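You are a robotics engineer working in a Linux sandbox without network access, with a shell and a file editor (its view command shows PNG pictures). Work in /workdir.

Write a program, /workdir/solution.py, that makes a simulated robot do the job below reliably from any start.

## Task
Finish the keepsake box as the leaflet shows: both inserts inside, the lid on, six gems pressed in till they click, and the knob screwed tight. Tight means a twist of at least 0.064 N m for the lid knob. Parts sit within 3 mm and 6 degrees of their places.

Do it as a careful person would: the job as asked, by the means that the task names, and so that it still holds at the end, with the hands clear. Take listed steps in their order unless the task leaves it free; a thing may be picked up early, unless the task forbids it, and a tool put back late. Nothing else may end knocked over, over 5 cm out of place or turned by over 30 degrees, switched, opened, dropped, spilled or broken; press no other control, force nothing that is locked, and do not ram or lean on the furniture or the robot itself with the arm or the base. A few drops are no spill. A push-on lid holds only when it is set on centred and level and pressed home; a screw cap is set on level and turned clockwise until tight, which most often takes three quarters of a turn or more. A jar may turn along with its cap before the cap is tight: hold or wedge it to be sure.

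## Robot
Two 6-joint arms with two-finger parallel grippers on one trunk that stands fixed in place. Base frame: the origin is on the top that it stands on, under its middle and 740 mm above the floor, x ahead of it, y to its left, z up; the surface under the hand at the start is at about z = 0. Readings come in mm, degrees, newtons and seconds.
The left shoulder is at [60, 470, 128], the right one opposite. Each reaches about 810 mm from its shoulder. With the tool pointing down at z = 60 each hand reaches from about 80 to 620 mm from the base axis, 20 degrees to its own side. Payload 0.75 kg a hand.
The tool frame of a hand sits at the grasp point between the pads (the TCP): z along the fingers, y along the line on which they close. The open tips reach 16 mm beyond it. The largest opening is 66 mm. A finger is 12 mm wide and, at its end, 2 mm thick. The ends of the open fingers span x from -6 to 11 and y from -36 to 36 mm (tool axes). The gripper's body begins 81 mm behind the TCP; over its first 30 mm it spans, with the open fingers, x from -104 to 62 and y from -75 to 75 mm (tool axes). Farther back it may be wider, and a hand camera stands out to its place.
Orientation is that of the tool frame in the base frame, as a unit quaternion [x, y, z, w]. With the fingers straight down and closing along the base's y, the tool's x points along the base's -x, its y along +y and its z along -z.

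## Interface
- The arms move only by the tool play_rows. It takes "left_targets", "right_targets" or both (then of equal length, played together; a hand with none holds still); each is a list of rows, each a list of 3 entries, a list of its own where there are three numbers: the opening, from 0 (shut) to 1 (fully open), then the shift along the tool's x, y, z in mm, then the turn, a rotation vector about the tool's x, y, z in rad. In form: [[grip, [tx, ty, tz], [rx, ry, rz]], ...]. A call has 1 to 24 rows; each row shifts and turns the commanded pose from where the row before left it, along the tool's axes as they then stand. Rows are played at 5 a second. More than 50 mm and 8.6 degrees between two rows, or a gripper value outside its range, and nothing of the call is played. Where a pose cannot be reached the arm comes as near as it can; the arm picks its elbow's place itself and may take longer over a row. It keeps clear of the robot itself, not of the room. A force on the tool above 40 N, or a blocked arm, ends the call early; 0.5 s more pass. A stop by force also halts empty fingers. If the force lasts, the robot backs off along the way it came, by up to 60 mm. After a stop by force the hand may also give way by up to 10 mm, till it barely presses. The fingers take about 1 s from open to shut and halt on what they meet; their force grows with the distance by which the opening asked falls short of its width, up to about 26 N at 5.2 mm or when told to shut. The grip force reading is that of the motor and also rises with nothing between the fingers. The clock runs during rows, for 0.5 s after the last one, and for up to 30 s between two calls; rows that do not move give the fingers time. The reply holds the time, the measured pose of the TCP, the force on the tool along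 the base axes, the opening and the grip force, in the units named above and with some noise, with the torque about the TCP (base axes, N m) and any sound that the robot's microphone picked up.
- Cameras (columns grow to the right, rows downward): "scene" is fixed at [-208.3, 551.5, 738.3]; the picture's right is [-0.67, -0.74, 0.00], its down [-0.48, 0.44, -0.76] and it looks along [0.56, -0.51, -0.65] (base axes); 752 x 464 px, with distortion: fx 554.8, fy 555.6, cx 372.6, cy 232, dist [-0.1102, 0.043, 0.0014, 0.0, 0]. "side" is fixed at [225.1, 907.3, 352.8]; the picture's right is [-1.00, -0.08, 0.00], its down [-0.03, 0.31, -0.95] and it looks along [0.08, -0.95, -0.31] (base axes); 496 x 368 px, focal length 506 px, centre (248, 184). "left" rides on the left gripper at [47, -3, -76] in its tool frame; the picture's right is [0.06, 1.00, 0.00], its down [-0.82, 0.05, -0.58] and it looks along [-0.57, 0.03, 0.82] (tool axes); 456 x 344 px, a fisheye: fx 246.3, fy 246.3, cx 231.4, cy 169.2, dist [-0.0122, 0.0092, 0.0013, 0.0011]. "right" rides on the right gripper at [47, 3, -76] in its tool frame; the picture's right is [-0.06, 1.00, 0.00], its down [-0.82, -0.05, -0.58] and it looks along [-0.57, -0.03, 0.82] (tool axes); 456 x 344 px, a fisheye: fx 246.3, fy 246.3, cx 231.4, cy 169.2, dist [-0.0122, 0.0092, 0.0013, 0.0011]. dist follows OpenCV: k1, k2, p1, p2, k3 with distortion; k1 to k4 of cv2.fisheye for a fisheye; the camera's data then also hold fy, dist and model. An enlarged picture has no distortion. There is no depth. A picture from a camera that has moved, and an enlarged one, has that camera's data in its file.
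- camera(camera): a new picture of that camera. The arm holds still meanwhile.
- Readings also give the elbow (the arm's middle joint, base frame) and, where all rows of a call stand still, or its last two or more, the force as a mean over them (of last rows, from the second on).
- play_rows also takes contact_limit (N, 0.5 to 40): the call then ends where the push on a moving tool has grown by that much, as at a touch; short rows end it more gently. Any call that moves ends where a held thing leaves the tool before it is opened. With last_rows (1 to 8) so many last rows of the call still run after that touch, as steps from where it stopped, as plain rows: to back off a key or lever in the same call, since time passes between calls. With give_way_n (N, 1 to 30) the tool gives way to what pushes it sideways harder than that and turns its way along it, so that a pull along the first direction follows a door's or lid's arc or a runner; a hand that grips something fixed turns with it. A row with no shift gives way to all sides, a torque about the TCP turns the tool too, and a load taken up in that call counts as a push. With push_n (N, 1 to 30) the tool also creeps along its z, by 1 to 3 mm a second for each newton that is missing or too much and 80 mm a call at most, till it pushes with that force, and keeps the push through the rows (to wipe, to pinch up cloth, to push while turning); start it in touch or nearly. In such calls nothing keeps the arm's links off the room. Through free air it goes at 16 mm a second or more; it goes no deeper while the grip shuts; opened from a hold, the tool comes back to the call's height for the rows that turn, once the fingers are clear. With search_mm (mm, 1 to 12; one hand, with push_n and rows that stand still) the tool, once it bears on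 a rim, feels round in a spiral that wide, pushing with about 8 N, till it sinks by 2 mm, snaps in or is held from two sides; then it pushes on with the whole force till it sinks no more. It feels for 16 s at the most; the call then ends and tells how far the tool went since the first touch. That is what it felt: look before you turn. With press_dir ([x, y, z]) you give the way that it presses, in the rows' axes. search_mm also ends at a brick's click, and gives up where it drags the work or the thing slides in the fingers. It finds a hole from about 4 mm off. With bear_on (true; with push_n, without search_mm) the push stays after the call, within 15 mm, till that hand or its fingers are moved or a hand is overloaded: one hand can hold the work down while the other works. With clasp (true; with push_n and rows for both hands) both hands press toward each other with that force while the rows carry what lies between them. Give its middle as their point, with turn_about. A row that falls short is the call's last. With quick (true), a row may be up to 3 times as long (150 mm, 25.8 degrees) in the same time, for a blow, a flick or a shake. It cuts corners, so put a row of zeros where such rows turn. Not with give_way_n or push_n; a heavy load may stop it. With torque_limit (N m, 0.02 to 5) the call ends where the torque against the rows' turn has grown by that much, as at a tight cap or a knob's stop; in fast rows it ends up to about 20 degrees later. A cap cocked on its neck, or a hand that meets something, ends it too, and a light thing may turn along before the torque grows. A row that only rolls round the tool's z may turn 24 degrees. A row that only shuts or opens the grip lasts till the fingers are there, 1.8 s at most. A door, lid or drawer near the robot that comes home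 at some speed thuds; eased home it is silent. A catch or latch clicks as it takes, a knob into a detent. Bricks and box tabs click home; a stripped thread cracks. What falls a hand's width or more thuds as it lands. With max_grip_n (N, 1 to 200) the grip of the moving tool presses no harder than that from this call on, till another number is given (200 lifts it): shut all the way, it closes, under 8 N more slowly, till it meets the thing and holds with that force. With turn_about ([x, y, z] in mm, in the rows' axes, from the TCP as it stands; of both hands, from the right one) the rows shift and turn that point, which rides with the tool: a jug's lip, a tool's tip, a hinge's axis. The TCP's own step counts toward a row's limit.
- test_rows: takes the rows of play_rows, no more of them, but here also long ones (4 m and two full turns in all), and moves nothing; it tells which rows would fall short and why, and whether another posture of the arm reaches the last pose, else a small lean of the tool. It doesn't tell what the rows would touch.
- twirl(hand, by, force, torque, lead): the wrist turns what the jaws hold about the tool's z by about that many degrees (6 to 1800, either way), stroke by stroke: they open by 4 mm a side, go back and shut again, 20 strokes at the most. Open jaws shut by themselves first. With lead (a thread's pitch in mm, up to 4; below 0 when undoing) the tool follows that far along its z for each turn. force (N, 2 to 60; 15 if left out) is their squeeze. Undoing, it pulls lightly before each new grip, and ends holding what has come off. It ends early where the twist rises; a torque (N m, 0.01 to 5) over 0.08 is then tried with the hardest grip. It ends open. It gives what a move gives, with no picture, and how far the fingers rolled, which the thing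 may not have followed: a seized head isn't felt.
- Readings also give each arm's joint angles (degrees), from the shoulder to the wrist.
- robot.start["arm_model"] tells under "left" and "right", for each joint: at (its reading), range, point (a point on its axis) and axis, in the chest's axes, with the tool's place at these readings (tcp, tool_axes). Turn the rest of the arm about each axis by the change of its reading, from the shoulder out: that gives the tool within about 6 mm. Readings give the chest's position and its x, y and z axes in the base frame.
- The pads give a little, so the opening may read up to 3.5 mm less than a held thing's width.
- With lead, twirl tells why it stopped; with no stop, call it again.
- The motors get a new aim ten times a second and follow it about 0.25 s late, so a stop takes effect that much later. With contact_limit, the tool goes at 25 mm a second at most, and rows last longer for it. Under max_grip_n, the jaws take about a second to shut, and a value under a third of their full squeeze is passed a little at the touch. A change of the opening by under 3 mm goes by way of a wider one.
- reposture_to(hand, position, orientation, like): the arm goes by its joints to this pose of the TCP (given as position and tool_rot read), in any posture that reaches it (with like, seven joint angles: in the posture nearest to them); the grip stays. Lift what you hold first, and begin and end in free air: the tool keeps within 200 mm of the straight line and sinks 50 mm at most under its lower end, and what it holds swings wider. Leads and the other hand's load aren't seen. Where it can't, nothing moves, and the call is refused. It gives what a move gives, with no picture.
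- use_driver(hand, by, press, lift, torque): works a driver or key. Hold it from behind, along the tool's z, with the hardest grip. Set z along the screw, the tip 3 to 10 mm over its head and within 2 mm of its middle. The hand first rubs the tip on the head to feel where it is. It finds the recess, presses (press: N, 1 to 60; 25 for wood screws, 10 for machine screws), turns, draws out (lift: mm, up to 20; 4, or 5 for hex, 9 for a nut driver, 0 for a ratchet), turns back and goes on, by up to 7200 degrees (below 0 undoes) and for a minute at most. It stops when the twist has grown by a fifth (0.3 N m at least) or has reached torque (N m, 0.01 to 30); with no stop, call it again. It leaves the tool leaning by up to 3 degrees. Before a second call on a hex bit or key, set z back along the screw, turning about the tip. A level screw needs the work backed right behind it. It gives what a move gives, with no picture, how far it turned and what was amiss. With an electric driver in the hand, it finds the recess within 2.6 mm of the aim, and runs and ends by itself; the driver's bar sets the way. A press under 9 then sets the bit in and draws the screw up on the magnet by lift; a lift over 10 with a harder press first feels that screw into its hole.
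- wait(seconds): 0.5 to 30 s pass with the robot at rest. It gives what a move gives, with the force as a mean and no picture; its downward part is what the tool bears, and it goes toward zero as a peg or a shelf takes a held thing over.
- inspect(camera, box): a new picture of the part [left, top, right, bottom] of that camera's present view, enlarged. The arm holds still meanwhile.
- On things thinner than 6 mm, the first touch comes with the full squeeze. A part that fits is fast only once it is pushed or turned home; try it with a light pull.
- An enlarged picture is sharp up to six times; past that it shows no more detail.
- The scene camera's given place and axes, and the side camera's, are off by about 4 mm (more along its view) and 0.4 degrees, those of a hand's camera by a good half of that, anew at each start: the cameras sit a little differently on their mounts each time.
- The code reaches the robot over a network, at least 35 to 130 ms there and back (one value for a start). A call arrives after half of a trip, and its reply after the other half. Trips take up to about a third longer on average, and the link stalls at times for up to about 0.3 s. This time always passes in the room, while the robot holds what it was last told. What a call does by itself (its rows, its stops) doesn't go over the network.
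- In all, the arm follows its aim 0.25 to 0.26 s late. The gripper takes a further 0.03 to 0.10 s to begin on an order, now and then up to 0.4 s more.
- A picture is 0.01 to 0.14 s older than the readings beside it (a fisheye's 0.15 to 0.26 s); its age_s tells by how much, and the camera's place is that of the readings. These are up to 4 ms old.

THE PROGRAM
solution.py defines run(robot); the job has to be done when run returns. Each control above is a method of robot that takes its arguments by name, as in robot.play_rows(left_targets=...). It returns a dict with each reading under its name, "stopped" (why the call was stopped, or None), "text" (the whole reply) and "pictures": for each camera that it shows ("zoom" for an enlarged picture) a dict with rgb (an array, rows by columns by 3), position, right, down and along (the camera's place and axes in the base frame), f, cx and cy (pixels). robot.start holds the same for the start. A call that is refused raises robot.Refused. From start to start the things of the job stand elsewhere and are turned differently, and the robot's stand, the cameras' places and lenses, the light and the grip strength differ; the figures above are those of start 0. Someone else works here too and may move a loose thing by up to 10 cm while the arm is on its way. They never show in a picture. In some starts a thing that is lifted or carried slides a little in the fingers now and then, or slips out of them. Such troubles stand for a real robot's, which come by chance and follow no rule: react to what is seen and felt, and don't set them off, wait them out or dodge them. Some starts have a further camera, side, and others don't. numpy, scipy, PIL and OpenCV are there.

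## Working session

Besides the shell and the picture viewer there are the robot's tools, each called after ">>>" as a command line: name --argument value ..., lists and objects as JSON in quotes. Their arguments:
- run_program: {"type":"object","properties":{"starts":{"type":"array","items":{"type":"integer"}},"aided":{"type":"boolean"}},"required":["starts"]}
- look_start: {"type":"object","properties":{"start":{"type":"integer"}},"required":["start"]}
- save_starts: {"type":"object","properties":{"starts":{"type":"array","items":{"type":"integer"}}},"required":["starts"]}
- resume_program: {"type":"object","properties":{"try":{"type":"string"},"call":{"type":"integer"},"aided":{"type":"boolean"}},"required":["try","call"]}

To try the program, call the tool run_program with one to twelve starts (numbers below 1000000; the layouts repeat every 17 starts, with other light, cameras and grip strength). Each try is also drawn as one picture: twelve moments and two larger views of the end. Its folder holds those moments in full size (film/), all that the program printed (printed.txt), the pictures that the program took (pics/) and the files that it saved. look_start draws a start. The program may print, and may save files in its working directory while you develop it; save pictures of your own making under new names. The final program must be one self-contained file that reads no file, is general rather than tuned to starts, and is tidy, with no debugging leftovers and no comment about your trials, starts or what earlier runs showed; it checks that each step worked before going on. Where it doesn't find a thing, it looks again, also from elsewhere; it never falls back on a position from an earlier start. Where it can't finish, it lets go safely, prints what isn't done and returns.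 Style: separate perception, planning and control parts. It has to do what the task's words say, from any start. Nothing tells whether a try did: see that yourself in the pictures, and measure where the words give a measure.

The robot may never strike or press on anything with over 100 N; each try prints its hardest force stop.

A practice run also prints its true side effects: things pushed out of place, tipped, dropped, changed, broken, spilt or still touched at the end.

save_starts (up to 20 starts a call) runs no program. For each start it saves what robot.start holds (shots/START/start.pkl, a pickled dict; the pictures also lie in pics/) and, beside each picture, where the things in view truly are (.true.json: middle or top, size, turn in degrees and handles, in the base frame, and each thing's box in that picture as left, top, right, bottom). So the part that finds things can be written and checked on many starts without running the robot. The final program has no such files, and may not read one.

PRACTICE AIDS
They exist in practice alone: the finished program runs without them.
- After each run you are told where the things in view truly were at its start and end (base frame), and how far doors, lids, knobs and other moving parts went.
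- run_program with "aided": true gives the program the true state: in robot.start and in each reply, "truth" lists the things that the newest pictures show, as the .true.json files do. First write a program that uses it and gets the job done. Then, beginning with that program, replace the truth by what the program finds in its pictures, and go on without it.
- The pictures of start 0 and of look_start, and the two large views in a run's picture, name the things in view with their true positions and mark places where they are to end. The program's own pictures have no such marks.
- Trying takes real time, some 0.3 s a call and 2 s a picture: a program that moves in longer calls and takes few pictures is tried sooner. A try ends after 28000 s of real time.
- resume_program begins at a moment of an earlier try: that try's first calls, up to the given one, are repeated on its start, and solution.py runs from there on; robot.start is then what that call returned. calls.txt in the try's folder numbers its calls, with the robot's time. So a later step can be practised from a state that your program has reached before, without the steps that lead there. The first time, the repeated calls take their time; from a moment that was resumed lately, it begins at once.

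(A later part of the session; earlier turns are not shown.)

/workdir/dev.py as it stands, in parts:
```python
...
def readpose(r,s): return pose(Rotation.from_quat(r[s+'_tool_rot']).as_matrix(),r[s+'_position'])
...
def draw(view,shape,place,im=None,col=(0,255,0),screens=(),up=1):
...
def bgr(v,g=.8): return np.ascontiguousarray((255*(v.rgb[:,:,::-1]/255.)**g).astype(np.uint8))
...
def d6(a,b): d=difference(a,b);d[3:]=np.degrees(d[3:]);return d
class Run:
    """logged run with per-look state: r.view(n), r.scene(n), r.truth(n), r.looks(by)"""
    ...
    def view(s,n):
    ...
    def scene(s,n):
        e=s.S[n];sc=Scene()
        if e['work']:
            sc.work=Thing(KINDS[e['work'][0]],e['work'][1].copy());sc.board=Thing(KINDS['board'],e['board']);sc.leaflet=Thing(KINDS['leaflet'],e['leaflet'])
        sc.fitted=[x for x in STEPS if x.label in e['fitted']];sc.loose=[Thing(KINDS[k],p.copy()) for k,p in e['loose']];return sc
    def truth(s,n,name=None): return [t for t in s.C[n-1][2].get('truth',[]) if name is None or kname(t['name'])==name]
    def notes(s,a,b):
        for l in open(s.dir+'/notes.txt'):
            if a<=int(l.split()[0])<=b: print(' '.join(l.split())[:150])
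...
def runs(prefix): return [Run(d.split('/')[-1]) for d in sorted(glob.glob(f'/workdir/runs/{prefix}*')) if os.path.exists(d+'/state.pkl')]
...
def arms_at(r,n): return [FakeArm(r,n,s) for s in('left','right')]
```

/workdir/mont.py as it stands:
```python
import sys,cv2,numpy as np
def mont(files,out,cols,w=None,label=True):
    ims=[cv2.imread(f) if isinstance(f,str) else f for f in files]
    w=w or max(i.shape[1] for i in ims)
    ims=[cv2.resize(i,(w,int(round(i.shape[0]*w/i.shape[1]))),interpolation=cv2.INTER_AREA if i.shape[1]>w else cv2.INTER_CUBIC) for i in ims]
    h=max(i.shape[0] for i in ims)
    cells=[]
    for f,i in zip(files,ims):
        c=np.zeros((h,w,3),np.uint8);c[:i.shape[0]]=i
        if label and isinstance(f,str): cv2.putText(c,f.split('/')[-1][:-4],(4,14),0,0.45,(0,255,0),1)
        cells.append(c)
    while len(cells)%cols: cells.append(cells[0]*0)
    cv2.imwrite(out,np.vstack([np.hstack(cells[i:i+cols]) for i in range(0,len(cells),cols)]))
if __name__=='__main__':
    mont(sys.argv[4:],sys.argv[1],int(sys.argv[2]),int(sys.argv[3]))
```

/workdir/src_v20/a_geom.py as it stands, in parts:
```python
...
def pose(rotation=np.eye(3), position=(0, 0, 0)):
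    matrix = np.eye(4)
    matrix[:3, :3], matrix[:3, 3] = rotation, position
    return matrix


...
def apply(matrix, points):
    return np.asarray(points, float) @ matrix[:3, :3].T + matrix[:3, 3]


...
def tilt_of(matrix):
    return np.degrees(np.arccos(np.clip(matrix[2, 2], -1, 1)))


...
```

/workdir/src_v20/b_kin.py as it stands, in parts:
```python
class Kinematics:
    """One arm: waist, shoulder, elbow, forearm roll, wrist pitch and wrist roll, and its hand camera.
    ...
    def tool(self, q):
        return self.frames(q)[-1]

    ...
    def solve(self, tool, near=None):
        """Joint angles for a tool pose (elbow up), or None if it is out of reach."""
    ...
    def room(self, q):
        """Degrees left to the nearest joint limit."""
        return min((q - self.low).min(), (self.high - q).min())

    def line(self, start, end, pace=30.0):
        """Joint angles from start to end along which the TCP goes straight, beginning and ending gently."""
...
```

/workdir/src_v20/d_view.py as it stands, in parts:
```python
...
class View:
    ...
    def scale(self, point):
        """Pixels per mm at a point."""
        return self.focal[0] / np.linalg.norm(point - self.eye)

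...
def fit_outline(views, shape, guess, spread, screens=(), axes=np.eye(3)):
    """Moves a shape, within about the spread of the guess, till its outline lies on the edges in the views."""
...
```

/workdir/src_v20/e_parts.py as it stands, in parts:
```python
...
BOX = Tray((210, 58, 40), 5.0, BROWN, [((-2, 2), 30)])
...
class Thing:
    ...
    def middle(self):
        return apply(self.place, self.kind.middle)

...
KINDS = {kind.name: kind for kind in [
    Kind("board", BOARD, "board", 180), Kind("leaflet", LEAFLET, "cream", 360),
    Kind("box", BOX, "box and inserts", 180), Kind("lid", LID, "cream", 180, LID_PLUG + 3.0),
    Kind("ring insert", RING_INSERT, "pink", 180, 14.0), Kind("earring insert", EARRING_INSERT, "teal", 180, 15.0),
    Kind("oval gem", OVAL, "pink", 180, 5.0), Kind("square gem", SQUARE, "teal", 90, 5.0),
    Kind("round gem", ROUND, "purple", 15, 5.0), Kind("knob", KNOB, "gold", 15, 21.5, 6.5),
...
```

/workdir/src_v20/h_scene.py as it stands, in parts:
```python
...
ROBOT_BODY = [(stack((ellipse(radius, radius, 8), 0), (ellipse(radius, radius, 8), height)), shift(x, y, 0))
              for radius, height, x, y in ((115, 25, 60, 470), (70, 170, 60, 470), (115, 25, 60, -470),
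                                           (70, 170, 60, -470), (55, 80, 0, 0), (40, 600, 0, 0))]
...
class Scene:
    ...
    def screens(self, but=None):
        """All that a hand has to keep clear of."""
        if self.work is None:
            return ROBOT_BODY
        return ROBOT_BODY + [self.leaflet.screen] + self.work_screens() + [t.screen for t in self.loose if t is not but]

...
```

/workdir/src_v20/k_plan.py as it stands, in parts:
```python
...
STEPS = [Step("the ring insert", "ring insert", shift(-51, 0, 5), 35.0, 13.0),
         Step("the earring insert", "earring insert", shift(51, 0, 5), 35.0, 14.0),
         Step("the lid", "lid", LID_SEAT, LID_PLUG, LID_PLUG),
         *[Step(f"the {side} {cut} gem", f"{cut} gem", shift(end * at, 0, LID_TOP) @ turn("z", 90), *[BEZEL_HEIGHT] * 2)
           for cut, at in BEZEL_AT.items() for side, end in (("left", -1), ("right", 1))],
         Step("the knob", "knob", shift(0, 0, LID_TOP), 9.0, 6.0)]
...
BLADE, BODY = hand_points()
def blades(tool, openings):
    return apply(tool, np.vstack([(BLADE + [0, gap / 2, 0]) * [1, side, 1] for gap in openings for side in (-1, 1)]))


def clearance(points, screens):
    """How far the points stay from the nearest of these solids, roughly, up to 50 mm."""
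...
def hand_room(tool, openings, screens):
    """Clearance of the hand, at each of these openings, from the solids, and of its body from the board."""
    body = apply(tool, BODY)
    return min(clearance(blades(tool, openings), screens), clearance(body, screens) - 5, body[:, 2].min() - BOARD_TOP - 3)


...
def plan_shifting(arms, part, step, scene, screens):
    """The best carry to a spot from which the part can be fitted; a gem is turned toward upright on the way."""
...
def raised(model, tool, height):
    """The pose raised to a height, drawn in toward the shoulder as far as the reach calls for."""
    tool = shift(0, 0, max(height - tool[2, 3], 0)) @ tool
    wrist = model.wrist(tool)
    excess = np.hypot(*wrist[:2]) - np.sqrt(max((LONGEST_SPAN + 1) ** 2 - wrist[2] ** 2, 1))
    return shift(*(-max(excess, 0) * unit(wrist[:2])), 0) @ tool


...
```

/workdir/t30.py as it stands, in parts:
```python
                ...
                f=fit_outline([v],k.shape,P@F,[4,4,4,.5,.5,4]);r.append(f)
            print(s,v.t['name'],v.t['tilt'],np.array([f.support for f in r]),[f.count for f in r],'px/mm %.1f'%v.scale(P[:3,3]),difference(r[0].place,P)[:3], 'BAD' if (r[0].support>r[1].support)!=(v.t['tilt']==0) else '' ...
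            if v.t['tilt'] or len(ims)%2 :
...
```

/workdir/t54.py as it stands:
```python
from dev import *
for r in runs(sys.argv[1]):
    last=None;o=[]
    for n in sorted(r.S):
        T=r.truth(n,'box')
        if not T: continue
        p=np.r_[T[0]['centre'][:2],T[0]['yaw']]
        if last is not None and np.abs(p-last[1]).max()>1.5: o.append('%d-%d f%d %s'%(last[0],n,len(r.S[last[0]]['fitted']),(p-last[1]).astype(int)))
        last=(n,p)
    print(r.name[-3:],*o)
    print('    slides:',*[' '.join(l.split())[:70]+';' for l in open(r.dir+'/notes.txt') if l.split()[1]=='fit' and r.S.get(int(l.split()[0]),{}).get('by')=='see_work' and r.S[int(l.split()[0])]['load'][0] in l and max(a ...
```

View /workdir/v/a.png

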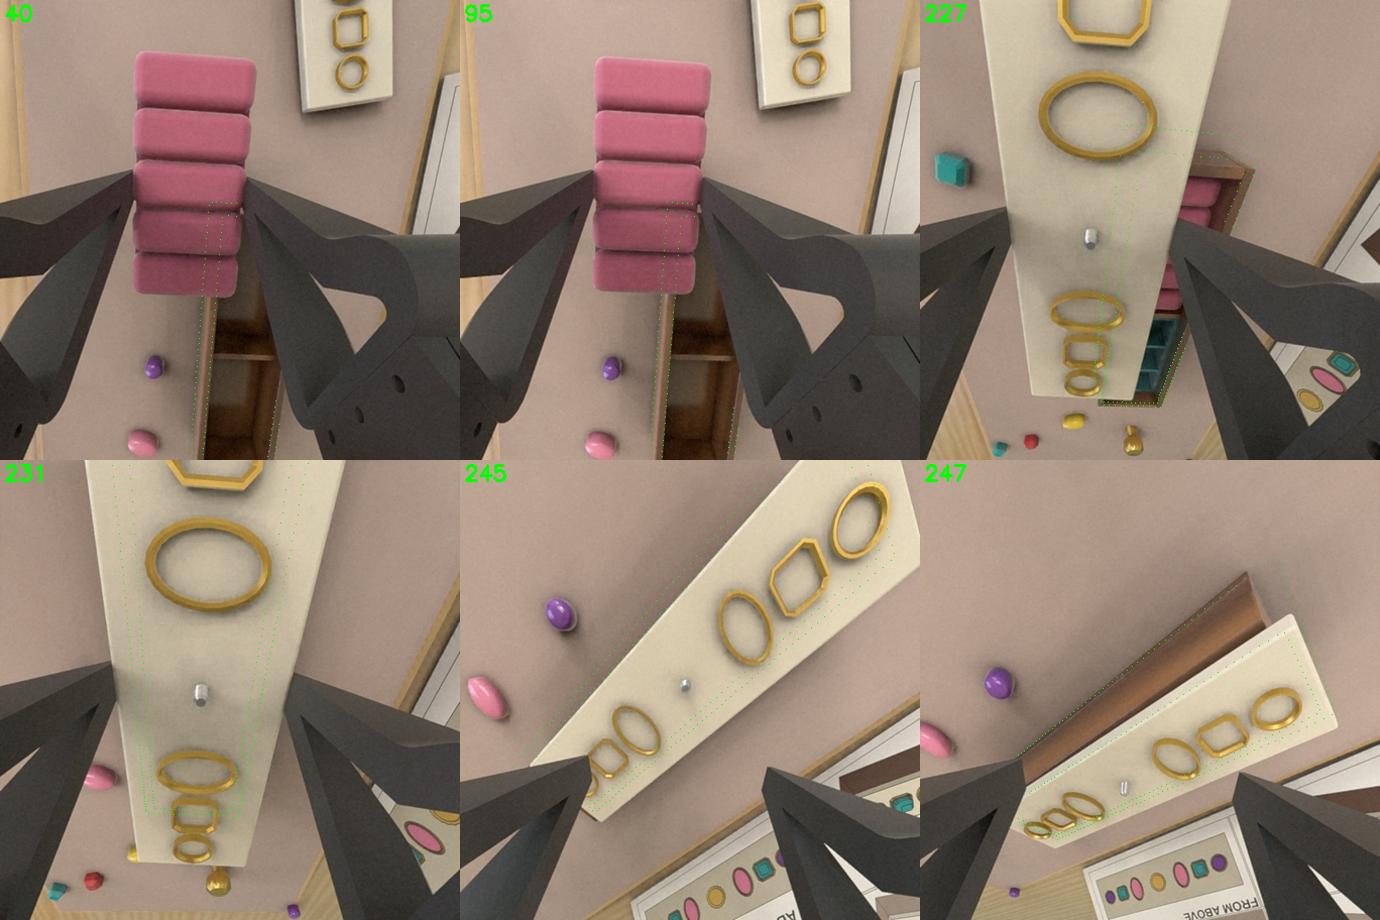

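```bash
cd /workdir && python3 - <<'E'
from dev import *
r=Run('020_start92')
r.notes(145,169);r.notes(186,213)
E
python3 t54.py 020 | cut -c1-250; grep -h "seated lid" runs/019*/notes.txt runs/020*/notes.txt | awk '{$1=$1};1'
```

```text
145 fit ring insert 0.79 0.72 183 [ 0.04 -0.27 -0.5 0.1 -0.36 0.02]
145 hold [-0.66 0.71 0.08 -0.58 1.87 -0.59] 44.90
145 fit box 0.73 0.68 152 [ 0.38 -2.1 -2.25 0.15 0.05 -0.07]
148 poised 2 0.87 [-0.05 0.13 -0.08]
149 fit ring insert 0.75 0.67 183 [-0.21 0.14 0.82 0.56 0.18 0.1 ]
149 hold [-0.24 0.5 -0.64 -0.36 2.42 -0.61] 44.80
149 fit box 0.80 0.75 359 [-0.22 -0.43 -0.06 0.01 0.08 -0.1 ]
150 poised 1 0.59 [-0.03 -0.03 -0.02]
152 entry [-0.22 -1.15 -0.55 -0.04 -0.16 -0.11]
156 sunk [-0.24 -0.8 -0.46 1.13 0.33 -0.11]
157 slid [-0.19 -1.71 -0.24 -0.14 0.04 0.09]
158 slid [-0.29 -1.21 0.17 -0.22 -0.04 0.08]
162 down [ 0.12 0.5 4.41 0.29 -0.05 0.07]
169 tie [0.7 0.74] [ 0.07 1.17 -3.46] [ 2.69 3.68 -0.41]
169 seated ring insert [0.34 0.27 0.46 0.32 0.28] 139 [-1.77 -0.27 1.55 -0.26 -0.6 0.25] [1. 0.66]
169 SEATED? the ring insert True [320.0, 141.0, 26.0] 0 -90.00
186 fit earring insert 0.54 0.39 274 [-1.03 -0.86 0.12 0.78 -0.46 -0.05]
186 hold [-1.9 -1.07 -1.97 -0.24 0.08 -0.09] 44.80
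186 fit box 0.64 0.57 244 [-0.56 4.69 -0.67 0.3 -0.45 0.09]
188 poised 1 0.82 [-0.46 -0.03 0.18]
189 fit earring insert 0.85 0.80 266 [ 1.1 1.57 -5.3 0.46 0.14 -0.08]
189 hold [-1.48 -0.05 3.56 -0.11 0.54 0.03] 44.80
189 fit box 0.62 0.56 259 [ 0.17 -0.15 0.06 0.11 -0.4 0.11]
194 poised 5 1.07 [0.12 0.07 0.09]
197 entry [ 0.19 0.24 -0.44 0.11 -0.14 0.07]
198 sunk [-0.1 -0.45 -2.11 -0.61 0.29 0.01]
199 slid [-1.11 2.15 0.47 0.37 0.05 0.11]
200 slid [-1.23 1.27 1.39 0.45 0.14 -0.05]
201 slid [ 0.12 -0.37 0.99 0.12 -0.2 0.16]
204 down [ 0.26 -2.96 0.61 -0.76 0.24 0.02]
213 tie [0.53 0.63] [ 1.07 4.21 -0.1 ] [ 1.39 -4.76 0.91]
213 seated earring insert [0.52 0.34 0.23 0.24 0.37 0.32] 256 [ 0.36 -1.92 0.21 0.62 0.43 -0.16] [1. 0.79]
213 SEATED? the earring insert True [322.0, 29.0, 25.0] 0 89.00
101 44-59 f0 [-1  3  0] 84-101 f1 [ 0 -4  0] 120-138 f2 [-3  2 -1] 176-182 f2 [-2  0  0]
    slides:
t85 44-62 f0 [0 6 0] 85-102 f1 [-4 -8  0]
    slides:
t86 41-58 f0 [-1  3  0] 81-106 f1 [ 2 -3  1]
    slides:
t87 44-61 f0 [0 2 0] 88-109 f1 [-2 -3 -1] 1023-1050 f7 [-1  2  0]
    slides: 617 fit square gem 0.51 0.28 55 [ 0.23 3.24 -0. -0.38 -0.12 -0.01];
t90 44-63 f0 [0 3 0] 90-108 f1 [-1 -5  0]
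    slides:
t92 149-166 f0 [0 2 0] 186-189 f1 [2 0 0] 189-211 f1 [ 0 -8 -1] 231-245 f2 [ 3 -1  0]
    slides:
t96 45-62 f0 [-3  9  1] 86-105 f1 [-1 -3 -1]
    slides: 40 fit ring insert 0.74 0.63 183 [ 0.07 -2.06 -0.6 1.21 -0.17 -0.12]; 409 fit square gem 0.73 0.64 53 [-0.13 -3.02 -0.07 1.17 0.07 0.12];
t97 42-63 f0 [-1  3  0] 89-106 f1 [ 0 -2  0]
    slides: 352 fit square gem 0.57 0.53 57 [ 0.42 3.05 -0.04 -0.6 -0.01 -0.07];
t98 46-60 f0 [1 4 0] 87-110 f1 [ 0 -5  0] 461-472 f6 [-2 -1 -1] 511-525 f7 [-3  1  2]
    slides:
t99 76-90 f0 [-1  5  0] 114-133 f1 [ 0 -3  0]
    slides:
145 seated lid 0.75 124 [ 0.13 0.03 0.12 0.06 -0. -0.14] 1.55
145 seated lid 0.69 121 [-0.1 0.08 -0.1 0.03 0. -0.03] 1.04
151 seated lid 0.61 129 [ 0.61 -0.3 0.7 0.05 0.01 -0.08] 0.85
141 seated lid 0.92 113 [ 0.21 -0.1 -0.15 0.06 0. 0.28] 0.92
137 seated lid 0.76 118 [-0.03 0.04 -0.03 0.05 -0. -0.1 ] 0.85
148 seated lid 0.74 109 [-0.29 0.52 -0.08 -0.03 -0. 0.06] 0.32
146 seated lid 0.60 144 [ 0.59 -0.66 -1.27 -0.06 0.01 -0.07] 1.00
152 seated lid 0.92 121 [-0.02 0.43 -0.71 -0.01 -0.04 -0.01] 1.66
206 seated lid 0.72 105 [ 0.34 -0.78 0.24 0. 0. -0.01] 0.66
141 seated lid 0.83 105 [ 0.66 -0.98 0.69 0.04 0.01 -0.09] 1.04
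150 seated lid 0.65 105 [ 0.69 -0.89 0.5 0.06 0.01 -0.11] 0.55
147 seated lid 0.71 107 [-0.02 0.02 0.02 -0.07 0. 0.07] 0.50
162 seated lid 0.71 139 [ 0.53 -0.56 0.16 -0.01 0. 0.01] 0.23
247 seated lid 0.30 175 [-1.24 0.05 -1.21 -0.2 -0.03 0.46] 2.76
274 seated lid 0.31 161 [-1.23 0.05 -1.17 -0.18 -0.03 0.43] 2.59
147 seated lid 0.68 124 [ 0.21 -0.36 0.18 -0.04 0. 0.12] 2.12
145 seated lid 0.64 106 [ 0.61 -0.97 0.32 0.05 0. -0.12] 0.50
154 seated lid 0.89 113 [-0.24 -0.4 -0.3 0.09 -0. -0.03] 1.04
172 seated lid 0.80 113 [-0.17 0.44 0.26 0. -0.01 -0.08] 1.43
```

```bash
cd /workdir && grep "SETBACK\|REPLY.*reach" runs/020_start101/notes.txt | cut -c1-150 | head -30; python3 - <<'E'
from dev import *
r=Run('020_start101')
r.notes(138,206)
n=[int(l.split()[0]) for l in open(r.dir+'/notes.txt') if 'slipped' in l][0]
r.notes(n-22,n)
print('..');r.notes(n+28,n+60)
E
```

```text
140 SETBACK the lid the lid isn't in its seat
302 SETBACK the right oval gem the oval gem slipped out of the fingers
376 SETBACK the right oval gem a pose is out of reach
433 SETBACK the right oval gem a pose is out of reach
487 SETBACK the right oval gem a pose is out of reach
538 SETBACK the right oval gem a pose is out of reach
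140 tie [0.48 0.47] [-2.19 0.45 2.84] [-0.33 -0.61 0.71]
140 SEATED? the lid False [317.0, 111.0, 57.0] 2 89.00
140 SETBACK the lid the lid isn't in its seat
163 found lid 0.41 [324. 112. 36.]
163 found oval gem 0.93 [270. 98. 4.]
163 found square gem 0.87 [432. 4. 4.]
163 found oval gem 0.85 [ 460. -202. 4.]
163 found knob 0.87 [ 490. -156. 4.]
163 found spare red gem 0.83 [ 220. -176. 4.]
163 found square gem 0.68 [168. -18. 4.]
163 found round gem 0.66 [ 370. -290. 4.]
163 found round gem 0.67 [ 394. -334. 4.]
163 found spare yellow gem 0.51 [ 274. -120. 4.]
169 tie [0.44 0.48] [-2.2 0.71 2.57] [-0.21 -0.66 0.92]
169 SEATED? the lid False [317.0, 111.0, 57.0] 2 89.00
171 examine lid left [0.92] [2.07]
171 lies [324.26 111.78 54.17] 2.07 88.88
171 PLAN the lid left 180 0 True 2.82 [326.2 85.8 42. ] 0.00
173 fit lid 0.95 0.92 634 [ 0.22 -0.13 0.29 0.37 0.45 0.07]
175 poised 2 0.54 [-0.11 -0.18 -0.03]
176 fit lid 0.91 0.87 1282 [ 0.13 -0.17 0.19 -0.05 -0.16 0.03]
176 poised 0 0.54 [-0.08 -0.03 -0.06]
179 lowered [ 0.46 -0.19 -0.9 -0.14 -0.24 -0.11]
180 gripped 57.50 58.00
182 fit lid 0.93 0.90 634 [ 0.71 -0.22 0.36 -0.37 -0.03 0.02]
182 hold [ 0.09 0.11 -1.3 0.21 -0.23 -0.11] 57.50
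184 fit lid 0.93 0.90 608 [ 0.08 0.02 0.06 0. -0.13 0.04]
184 hold [ 0.1 0.19 -1.35 0.08 -0.23 -0.15] 57.50
184 fit box 0.89 0.63 148 [-4.37 2.38 -1.49 0.21 -0.01 -1.12]
187 poised 2 1.89 [-0.33 -0.22 -0.02]
188 fit lid 0.93 0.90 616 [-0.08 -0.01 -0.04 0.01 0.1 -0.05]
188 hold [ 0.09 0.1 -1.31 0.18 -0.23 -0.1 ] 57.50
188 fit box 0.89 0.61 148 [ 0.07 -0. -0.15 0.02 0.02 -0. ]
193 poised 5 0.94 [-0.12 -0.06 -0.06]
195 entry [ 0.86 0.45 0.46 0.05 -0.06 -0.12]
197 sunk [ 0.16 0.1 1.88 0.54 0.25 -0.12]
198 pressed 10 [321.9 84.87 65.39]
199 pressed 20 [322. 84.87 64.89]
206 tie [0.9 0.94] [-0.76 0.75 -0.06] [ 0.73 0.63 -1.14]
206 seated lid 0.72 105 [ 0.34 -0.78 0.24 0. 0. -0.01] 0.66
206 SEATED? the lid True [314.0, 88.0, 54.0] 0 88.00
283 examine oval gem right [0.73 0.68 0.41] [ 31.52 158.09 111.06]
287 side right [1.58 1.25 0.75]
287 lies [ 462.2 -201. 12.96] 31.52 142.01
287 PLAN the right oval gem right 270 -15 False 7.18 [230.19 -26.05 8. ] 0.00
290 fit oval gem 0.57 0.45 183 [-0.31 -0.56 -0. -3.46 0.1 -1.55]
292 poised 2 1.51 [-0.11 0.09 0.26]
293 fit oval gem 0.49 0.38 433 [ 0.07 0.3 -0. 1.02 -1.29 -0.43]
294 poised 1 0.87 [-0.04 -0.03 -0.18]
297 lowered [ 0.77 0.58 0.7 0.15 -0.56 -0.33]
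298 gripped 25.80 27.00
300 fit oval gem 0.55 0.20 167 [ 2.05 2.51 -0.4 1.57 -1.79 1.04]
300 hold [-2.18 0.12 0.76 0.17 -1.23 -1.97] 25.80
302 REPLY right None stopped in row 14 (right hand): the held thing left the tool; the commanded pose is now the measured one []
302 SETBACK the right oval gem the oval gem slipped out of the fingers
..
331 tie [0.92 0.94] [ 1.94 -1.42 -0.12] [ 4.14 -0.39 0.03]
331 seated oval gem [0.1 0.02 0.01 0.06 0.09 0.02 0.03] 87 [-0.38 0.37 0.12 -0.07 -0.02 0.27] [0. 0.]
331 SEATED? the right oval gem False [315.0, 124.0, 64.0] 0 89.00
333 examine oval gem left [0.89 0.89 0.36] [ 0.09 179.98 97.33]
339 side right [1.49 1.73 0.76]
339 lies [221.62 23.72 14.42] 179.98 86.67
339 PLAN the right oval gem right 90 -141 False 26.13 [233.36 -31.54 17.28] 99.00
339 route 220 -15.23
343 fit oval gem 0.93 0.87 217 [-4.38 1.81 0. -0.1 -0.25 -0.08]
344 poised 1 1.60 [-0.05 -0.25 0.21]
345 fit oval gem 0.65 0.48 506 [ 0.14 0.44 0.01 -0.76 0.82 0.53]
346 poised 1 0.86 [ 0.15 -0.08 -0.08]
348 lowered [ 0.71 -0.33 -0.86 -0.09 -0.26 -0.2 ]
349 gripped 25.80 27.00
351 fit oval gem 0.78 0.61 214 [ 0.34 -0.56 -0.07 2.16 -2.71 -0.47]
351 hold [ 0.12 -0.13 -0.86 -0.14 3.31 0.35] 25.80
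354 poised 1 2.53 [0.2 0.6 0.5]
358 set down [-1.58 1.67 -0.46 0.19 1.25 -0.05]
```

```bash
cd /workdir && rm -f v/a.png; python3 - <<'E'
from dev import *
r=Run('020_start101')
r.notes(112,138)
for n in r.S:
    if 80<n<141: print(n,r.S[n]['by'],r.S[n]['side'][0],r.S[n]['work'][1][:3,3],[(t['centre'],t['yaw']) for t in r.truth(n,'box')],[(t['centre'],t['tilt']) for t in r.truth(n,'lid') if n>118])
r.notes(361,376)
for n in r.S:
    if 358<n<377: print(n,r.S[n]['by'],[(t['centre'],t['tilt'],t['yaw']) for t in r.truth(n,'oval gem')])
ims=[]
for n in (99,101,120,124):
    n=min(k for k in r.S if k>=n);v=r.view(n);m=min(k for k in r.S if k>n)
    im=draw(v,BOX,r.S[m]['work'][1],bgr(v));cv2.putText(im,str(n),(4,20),0,.7,(0,255,0),2);ims.append(im)
mont(ims,'v/a.png',2,560)
E
```

```text
112 gripped 58.50 58.00
114 fit lid 0.32 0.26 638 [ 2.12 -0.35 1.02 -0.07 -0.1 2.97]
114 hold [-1.33 0.92 -1.43 -0.84 -0.19 -2.92] 58.00
117 fit lid 0.36 0.29 606 [-0.65 -0.38 -0.74 -1.75 0.09 0.3 ]
117 hold [-1.74 0.29 -0.69 -0.78 -1.94 -3.23] 58.00
117 fit box 0.83 0.58 141 [-1.16 -1.26 0.04 0.02 0.03 -0.41]
119 poised 1 1.29 [ 0.75 -0.1 -0.25]
120 fit lid 0.35 0.28 626 [-0.03 -0.03 -0.11 0.05 -0.16 -0.09]
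120 hold [-1.78 0.26 -0.59 -0.94 -1.88 -3.14] 58.00
120 fit box 0.82 0.56 143 [-0.03 -0.01 0.02 -0.02 0.04 -0.02]
127 poised 6 2.09 [-0.17 -0.17 -0.06]
129 entry [-0.23 -1.96 -0.12 -0.17 -0.21 -0.11]
130 down [ 0.59 -1.96 5.07 -0.09 -0.14 0.05]
131 sunk [-2.6 -1. -0.81 0.35 0.58 0.72]
132 pressed 10 [324.12 82.49 65.44]
133 pressed 20 [324.34 82.59 64.27]
84 see_work r [324.18  92.61   7.95] [([319.0, 90.0, 28.0], -90.0)] []
101 sits l [323.89  92.48   8.  ] [([319.0, 86.0, 28.0], -90.0)] []
103 sits l [323.89  92.48   8.  ] [([319.0, 86.0, 28.0], -90.0)] []
105 examine l [327.39  87.08   8.16] [([319.0, 86.0, 28.0], -90.0)] []
107 pick l [327.39  87.08   8.16] [([319.0, 86.0, 28.0], -90.0)] []
109 pick l [327.39  87.08   8.16] [([319.0, 86.0, 28.0], -90.0)] []
114 pick l [327.39  87.08   8.16] [([319.0, 86.0, 28.0], -90.0)] []
117 see_work l [327.39  87.08   8.  ] [([319.0, 86.0, 28.0], -90.0)] []
120 see_work l [326.23  85.81   8.04] [([319.0, 86.0, 28.0], -90.0)] [([320.0, 112.0, 69.0], 1)]
138 sits l [326.2  85.8   8. ] [([316.0, 88.0, 28.0], -91.0)] [([317.0, 111.0, 57.0], 2)]
140 sits l [326.2  85.8   8. ] [([316.0, 88.0, 28.0], -91.0)] [([317.0, 111.0, 57.0], 2)]
363 examine oval gem right [0.3 0.28 0.94] [ 0.06 179.91 82.25]
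363 lies [230.96 -25.56 16. ] 82.25 -152.46
363 PLAN the right oval gem right 270 -57 False 10.19 [228.76 -26.88 9.94] 15.00
366 fit oval gem 0.97 0.93 208 [ 0.55 0.05 -0. -4.81 -1.82 1.3 ]
367 poised 1 2.19 [-0.45 -0.23 -0.4 ]
368 fit oval gem 0.73 0.68 481 [-0.03 0.23 -0. 0.57 0.79 0.77]
371 poised 3 1.26 [-0.17 0.06 0.1 ]
373 lowered [-0.82 -0.08 -0.96 0.01 -0.01 0.08]
374 gripped 25.00 27.00
376 fit oval gem 0.85 0.23 165 [-1.06 -0.64 0.04 -1.2 -0.31 0.87]
376 hold [ 0.8 0.52 -0.67 0.09 1.22 -0.83] 25.00
376 SETBACK the right oval gem a pose is out of reach
363 examine [([315.0, 124.0, 64.0], 0, 89.0), ([227.0, -29.0, 16.0], 90, 30.0)]
366 pick [([315.0, 124.0, 64.0], 0, 89.0), ([227.0, -29.0, 16.0], 90, 30.0)]
368 pick [([315.0, 124.0, 64.0], 0, 89.0), ([227.0, -29.0, 16.0], 90, 30.0)]
376 pick [([315.0, 124.0, 64.0], 0, 89.0), ([226.0, -33.0, 51.0], 91, 35.0)]
```

View /workdir/v/a.png

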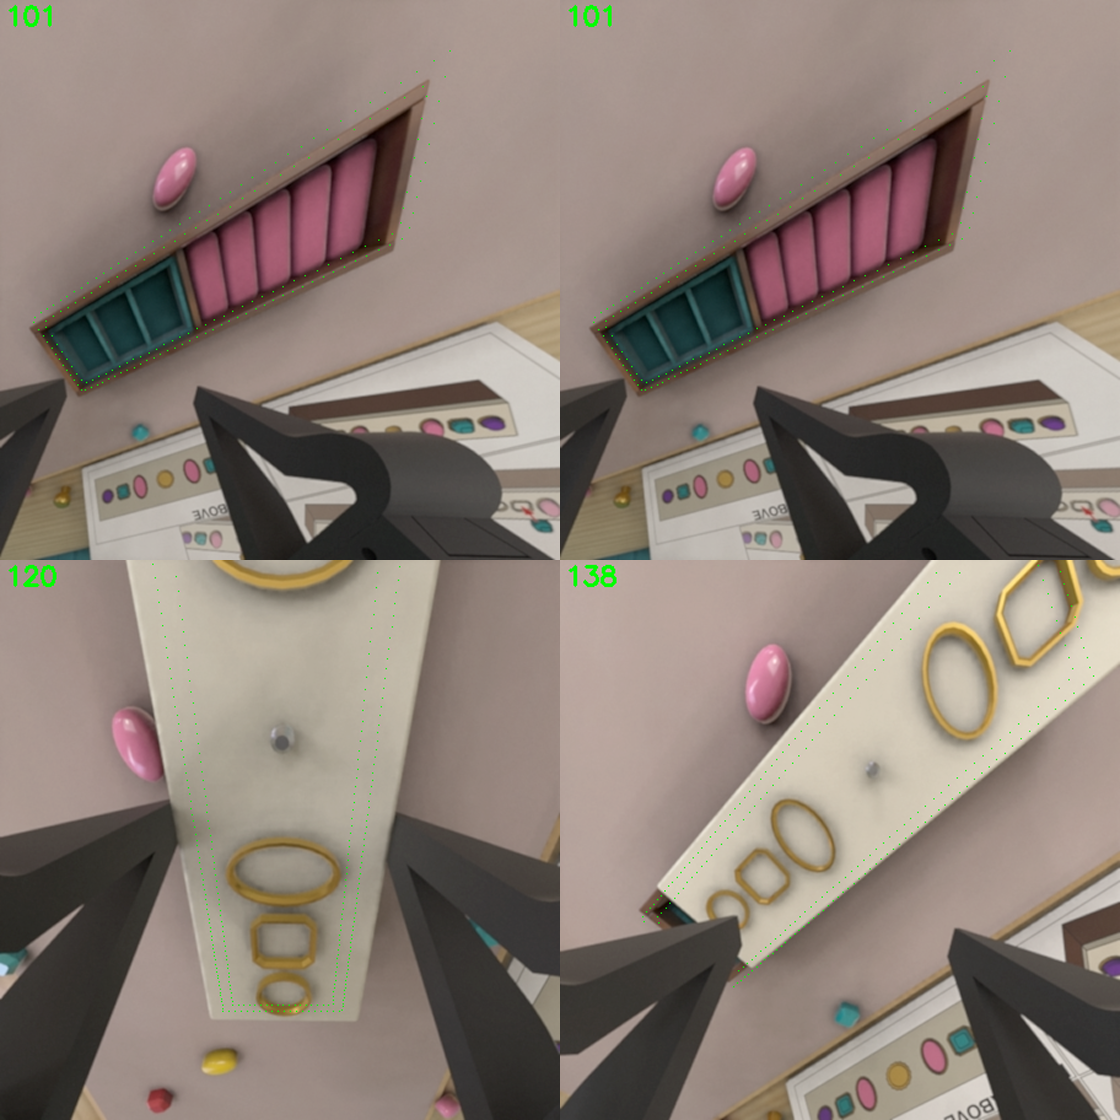

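```bash
cd /workdir && grep -h " route " runs/019*/notes.txt runs/020*/notes.txt | awk '{print $3, int($4/5)*5}' | sort | uniq -c | tr '\n' ';'; python3 - <<'E'
from dev import *
r=Run('020_start101')
r.notes(104,110);print([l for l in open(r.dir+'/notes.txt') if 'found lid' in l][0],r.truth(105,'lid'))
n=376;sc=r.scene(n);arms=arms_at(r,n);a=arms[1];kind=KINDS['oval gem']
e=r.S[363];sc=r.scene(366);step=STEPS[4];part=min([t for t in sc.loose if t.kind is kind],key=lambda t:np.linalg.norm(t.middle[:2]-[230,-25]))
p=plan_shifting(arms,part,step,sc,sc.screens(part));tool=p.place@p.grasp.hold
print(p.grasp.lean,p.place[:3,3],a.model.solve(tool),a.model.low,a.model.high)
for h in (50,115,145,180,220):
    for t in (tool,a.model.tool(a.q)):
        q=a.model.solve(raised(a.model,t,h));print(h,q,a.model.room(q))
a=arms_at(r,339)[1];sc=r.scene(343);g=r.S[343]['q'];goal=a.model.tool(g);here=a.model.tool(a.q);print(here[:3,3],goal[:3,3],a.q,g)
for h in (115,145,180,220):
    ends=[raised(a.model,x,h) for x in (here,goal)];tools=[a.model.tool(q) for q in a.model.line(*[a.model.solve(x) for x in ends])]
    print(h,[(i,round(min(hand_room(t,(66,),[s]) for t in tools))) for i,s in enumerate(sc.screens()) if min(hand_room(t,(66,),[s]) for t in tools)<20])
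E
```

```text
      5 145 15;      4 145 20;      2 145 30;      1 145 40;      3 180 15;      1 180 40;      3 220 -15;      1 220 -5;      5 220 0;      7 220 10;      2 220 15;      1 220 20;      2 220 5;105 examine lid left [0.41] [0.1]
105 lies [263.28 409.39 17.19] 0.10 26.58
105 PLAN the lid left 0 0 True 1.21 [327.51 87.03 42.16] 0.21
107 fit lid 0.35 0.28 624 [ 0.58 -1.01 0.45 -0.06 -0.08 0.07]
108 poised 1 0.41 [-1.05 -0.38 -0.07]
109 fit lid 0.34 0.26 1245 [ 0.17 0.11 -0.11 -0. -0.09 -0.01]
109 poised 0 0.55 [-1.04 -0.26 -0.06]
24 found lid 0.55 [240. 402.   4.]
 [{'name': 'keepsake box lid', 'centre': [233.0, 397.0, 20.0], 'size': [210.0, 58.0, 23.0], 'yaw': -153.0, 'tilt': 0, 'foot_top_z': [8.0, 31.0]}]
-57 [228.76 -26.88   9.94] [ 84.26  21.28 113.91 -69.74  36.07 103.51] [-175. -104.    2. -175. -105. -175.] [175.  70. 178. 175. 126. 175.]
50 [ 84.26  18.31 113.05 -65.14  37.8   97.78] 51.692766689614075
50 [ 79.27  46.3   56.4  -24.14 101.9  -44.37] 23.70488733231351
115 [ 84.26  11.18 108.82 -54.23  44.28  83.43] 58.815940765189076
115 [ 79.27  44.15  49.49 -25.04 110.39 -47.64] 15.608778505525649
145 [ 84.26   8.63 105.98 -50.33  47.89  77.85] 61.36775777770853
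145 [ 79.27  44.1   43.86 -25.9  115.69 -49.87] 10.310841998883348
180 [ 84.26   6.28 101.98 -46.59  52.44  72.05] 63.71766361790438
180 [ 79.27  45.71  34.13 -27.64 123.18 -53.43] 2.8176995565996634
220 [ 84.26   4.45  96.48 -43.23  58.01  66.21] 65.54898862585841
220 [ 79.27  45.06  27.48 -29.86 129.84 -57.18] -3.839142405349776
[126.18 -73.36  73.48] [211.33  21.35  82.77] [ 98.29   4.51 131.   -78.62  35.94 110.34] [  83.84   19.16  102.96  -51.23   35.27 -106.03]
115 [(5, -18)]
145 [(5, -18)]
180 [(5, -18)]
220 [(5, -18)]
```

```bash
cd /workdir && cat > t57.py <<'E'
from dev import *
# clearance of the hand along all commanded rows, per obstacle class
for r in runs(sys.argv[1]):
    st,C=r.st,r.C;K={s:Kinematics(st,s) for s in('left','right')};T={s:readpose(st,s) for s in K};out=[]
    ns=sorted(r.S);first=[n for n in ns if r.S[n]['work']][0]
    for i,(name,kw,rep) in enumerate(C):
        for s in K:
            if s+'_targets' in kw and isinstance(rep,dict):
                tools=[]
                for g,t,w in kw[s+'_targets']: T[s]=T[s]@pose(Rotation.from_rotvec(w).as_matrix(),t);tools.append(T[s])
                if rep['stopped'] or 'push_n' in kw or 'out of reach' in rep['text']: T[s]=readpose(rep,s)
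                if np.linalg.norm(tools[0][:3,3]-tools[-1][:3,3])<25 : continue
                n=max([k for k in ns if k<=i+1]+[first]);sc=r.scene(n)
                for tag,scr in (('post',ROBOT_BODY[4:]),('sh',ROBOT_BODY[:4]),('leaf',[sc.leaflet.screen])):
                    c=min(min(clearance(blades(t,(66,)),scr),clearance(apply(t,BODY),scr)) for t in tools)
                    if c<8: out.append('%d%s:%s%.0f'%(i+1,s[0],tag,c))
    print(r.name,*out)
E
python3 t57.py 020
```

```text
020_start101 340r:post-4 341r:post-18 794r:leaf6
020_start85
020_start86
020_start87
020_start90
020_start92
020_start96
020_start97
020_start98
020_start99
```

View /workdir/start0/pics/000_scene.png

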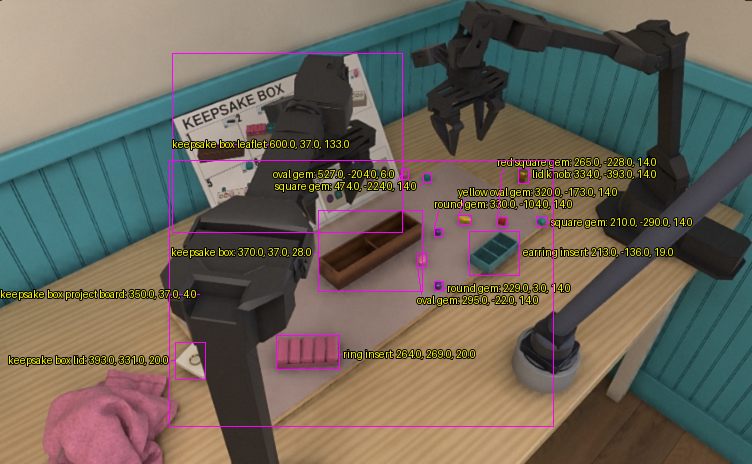

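```bash
cd /workdir && cat > t58.py <<'E'
from dev import *
# what led to each "isn't where it was"
for r in runs(sys.argv[1]):
    L=[' '.join(l.split()) for l in open(r.dir+'/notes.txt')]
    for i,l in enumerate(L):
        if 'SETBACK' in l and "where it was" in l:
            n=int(l.split()[0]);e=r.S[n];k=l.split(' the ')[-1].split(" isn't")[0]
            mine=[p[:2,3].round() for kk,p in e['loose'] if kk==k]
            print(r.name[-3:],n,e['by'],k,'|',L[i-1][:60] if L[i-1].startswith(str(n)) else '','|',*mine,'T',*[t['centre'][:3] for t in r.truth(n,k)])
E
python3 t58.py 020
```

```text
t87 149 examine oval gem |  | [204. 274.] [ 282. -290.] T [233.0, 184.0, 14.0] [281.0, -292.0, 6.0]
t87 295 pick square gem | 295 fit square gem 0.24 0.20 446 [-0.08 2.77 0. 0.06 -0.54 - | [ 432. -256.] [  97. -135.] T [96.0, -134.0, 6.0] [431.0, -258.0, 14.0]
t87 336 pick square gem | 336 fit square gem 0.22 0.19 451 [ 0.89 -1.72 -0. 0.03 0.1 0 | [ 432. -254.] [  97. -135.] T [96.0, -134.0, 6.0] [431.0, -258.0, 14.0]
t87 378 pick square gem | 378 fit square gem 0.29 0.25 187 [-1.38 -2.23 -0. 0. 0.01 -0 | [ 432. -256.] [  99. -135.] T [96.0, -134.0, 6.0] [431.0, -258.0, 14.0]
t87 419 pick square gem | 419 fit square gem 0.29 0.25 187 [ 0.46 -1.49 -0. -0.01 0.05 | [ 432. -256.] [  97. -136.] T [96.0, -134.0, 6.0] [431.0, -258.0, 14.0]
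t87 461 pick square gem | 461 fit square gem 0.22 0.18 456 [ 0.7 -1.31 -0. -0.08 0.16  | [ 432. -256.] [  98. -136.] T [96.0, -134.0, 6.0] [431.0, -258.0, 14.0]
t87 473 pick square gem | 473 fit square gem 0.26 0.22 455 [ 0.99 0.42 -0. 0.37 0.03 0 | [ 432. -256.] [ 100. -135.] T [96.0, -134.0, 6.0] [431.0, -258.0, 14.0]
t87 513 pick square gem | 513 fit square gem 0.22 0.19 446 [ 3.32 0.87 0. -0.52 -0.1 - | [ 432. -256.] [  97. -135.] T [96.0, -134.0, 6.0] [431.0, -258.0, 14.0]
t87 559 pick square gem | 559 fit square gem 0.30 0.22 185 [-0.13 -1.65 0.05 0.15 -0.1 | [ 432. -256.] [  96. -139.] T [95.0, -137.0, 41.0] [431.0, -258.0, 14.0]
t87 652 pick round gem | 652 fit round gem 0.29 0.23 377 [-0.47 -0.1 -0. -0.12 0.08 0 | [419. 184.] [ 458. -184.] T [421.0, 181.0, 14.0] [460.0, -185.0, 6.0]
t87 689 pick round gem | 689 fit round gem 0.30 0.23 377 [ 0.03 0.51 -0. -0.02 -0.08  | [419. 184.] [ 458. -182.] T [421.0, 181.0, 14.0] [460.0, -185.0, 6.0]
t87 795 pick round gem | 795 fit round gem 0.28 0.25 383 [-0.21 -0.54 -0. -0. -0.09 0 | [ 406. -121.] T [320.0, 174.0, 64.0] [404.0, -120.0, 14.0]
t87 832 pick round gem | 832 fit round gem 0.28 0.24 379 [-0.14 -0.58 -0. 0.14 0.06 0 | [ 406. -121.] T [320.0, 174.0, 64.0] [404.0, -120.0, 14.0]
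t87 869 pick round gem | 869 fit round gem 0.28 0.21 383 [ 0.25 -0.73 -0. -0.09 -0.07 | [ 406. -121.] T [320.0, 174.0, 64.0] [404.0, -120.0, 14.0]
t87 907 pick round gem | 907 fit round gem 0.28 0.22 386 [ 0.17 -0.61 -0. -0.22 -0.09 | [ 406. -121.] T [320.0, 174.0, 64.0] [404.0, -120.0, 14.0]
t87 944 pick round gem | 944 fit round gem 0.28 0.22 380 [ 0.21 -0.69 -0. 0.21 0.18 0 | [ 406. -121.] T [320.0, 174.0, 64.0] [404.0, -120.0, 14.0]
t90 282 pick square gem | 282 fit square gem 0.21 0.18 476 [ 1.39 -1.15 -0. 0.03 0.24  | [435.   1.] [134. -60.] T [131.0, -57.0, 6.0] [432.0, 8.0, 14.0]
t90 426 pick round gem | 426 fit round gem 0.27 0.22 381 [-0.23 -0.5 0. 0.16 0. 0.05] | [ 508. -300.] [ 548. -286.] T [510.0, -293.0, 6.0] [556.0, -279.0, 6.0]
t90 540 pick round gem | 540 fit round gem 0.29 0.22 393 [ 0.42 -0.41 -0. -0.1 -0.13  | [ 554. -287.] T [368.0, 74.0, 64.0] [556.0, -279.0, 6.0]
t92 40 see_work box | 40 fit box 0.64 0.00 117 [ 1.43 0.04 -2.49 0.17 0.08 -0.21] | T [320.0, 87.0, 28.0]
t92 95 see_work box | 95 fit box 0.64 0.00 116 [ 0.24 0.02 -2.34 0.13 0.03 0.11] | T [320.0, 87.0, 28.0]
t92 401 examine square gem |  | [ 172. -200.] T [236.0, -222.0, 14.0] [325.0, 157.0, 69.0]
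t92 494 pick round gem | 494 fit round gem 0.29 0.22 388 [-0.42 -0.41 -0. -0.21 -0. - | [257.  53.] [ 446. -252.] T [444.0, -251.0, 14.0] [254.0, 55.0, 14.0]
t92 532 pick round gem | 532 fit round gem 0.28 0.22 385 [-0.37 -0.4 -0. -0.18 0.01 - | [ 444. -252.] [257.  53.] T [444.0, -251.0, 14.0] [254.0, 55.0, 14.0]
t96 292 pick square gem | 292 fit square gem 0.28 0.25 442 [-0.27 -0.34 -0. -0.28 -0.0 | [ 220. -216.] [453. -44.] T [219.0, -218.0, 14.0] [449.0, -45.0, 14.0]
t97 443 pick round gem | 443 fit round gem 0.29 0.26 385 [-0.25 -0.68 -0. -0.06 0.3 - | [316. -52.] [ 174. -202.] T [316.0, -54.0, 14.0] [173.0, -201.0, 14.0]
t98 192 examine oval gem |  | [ 420. -130.] T [321.0, 122.0, 64.0] [333.0, -94.0, 14.0]
t99 29 pick ring insert | 29 fit ring insert 0.05 0.00 188 [ 2.99 2.1 0.12 -0.05 0. 4. | [244. 226.] T [295.0, 236.0, 20.0]
```

```bash
cd /workdir && rm -f v/a.png; cat > t59.py <<'E'
from dev import *
ims=[]
for name,n,k in (('020_start87',295,'square gem'),('020_start87',378,'square gem'),('020_start87',652,'round gem'),('020_start87',795,'round gem'),('020_start90',282,'square gem'),('020_start92',494,'round gem'),('020_start96',292,'square gem'),('020_start97',443,'round gem')):
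    r=Run(name);v=r.view(n);sc=r.scene(n);part=min([t for t in sc.loose if t.kind.name==k],key=lambda t:np.linalg.norm(t.middle-v.tool[:3,3]))
    f=fit_outline([v],part.shape,part.place,[1.5,1.5,.03,.7,.7,2]);g=fit_outline([v],part.shape,part.place,[1.5,1.5,6,.7,.7,2])
    print(name,n,k,'z',part.place[2,3].round(1),tilt_of(part.place).round(),'pinned %.2f free %.2f'%(f.support,g.support),d6(g.place,f.place)[:3],'px/mm %.1f'%v.scale(part.middle),'dist %.0f'%np.linalg.norm(v.eye-part.middle))
    im=draw(v,part.shape,f.place,bgr(v));cv2.putText(im,str(n),(4,20),0,.7,(0,255,0),2);ims.append(im)
mont(ims,'v/a.png',4,345)
E
python3 t59.py
```

```text
020_start87 295 square gem z -0.0 0.0 pinned 0.42 free 0.74 [ 0.21 -1.34 -4.8 ] px/mm 13.3 dist 117
020_start87 378 square gem z 0.0 0.0 pinned 0.39 free 0.46 [-0.56  0.86 -5.32] px/mm 9.3 dist 146
020_start87 652 round gem z 8.0 0.0 pinned 0.33 free 0.51 [ 1.45 -1.57 -4.41] px/mm 14.2 dist 120
020_start87 795 round gem z 8.0 0.0 pinned 0.40 free 0.56 [ 1.35  1.15 -3.55] px/mm 14.4 dist 117
020_start90 282 square gem z 21.0 180.0 pinned 0.27 free 0.40 [-1.28  4.48 -2.57] px/mm 13.4 dist 106
020_start92 494 round gem z 8.0 0.0 pinned 0.42 free 0.47 [ 1.41 -0.46 -2.99] px/mm 14.3 dist 119
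020_start96 292 square gem z 8.0 0.0 pinned 0.40 free 0.64 [ 1.29  0.77 -3.41] px/mm 13.3 dist 116
020_start97 443 round gem z 8.0 0.0 pinned 0.38 free 0.44 [-0.14  1.54 -3.08] px/mm 14.2 dist 120
```

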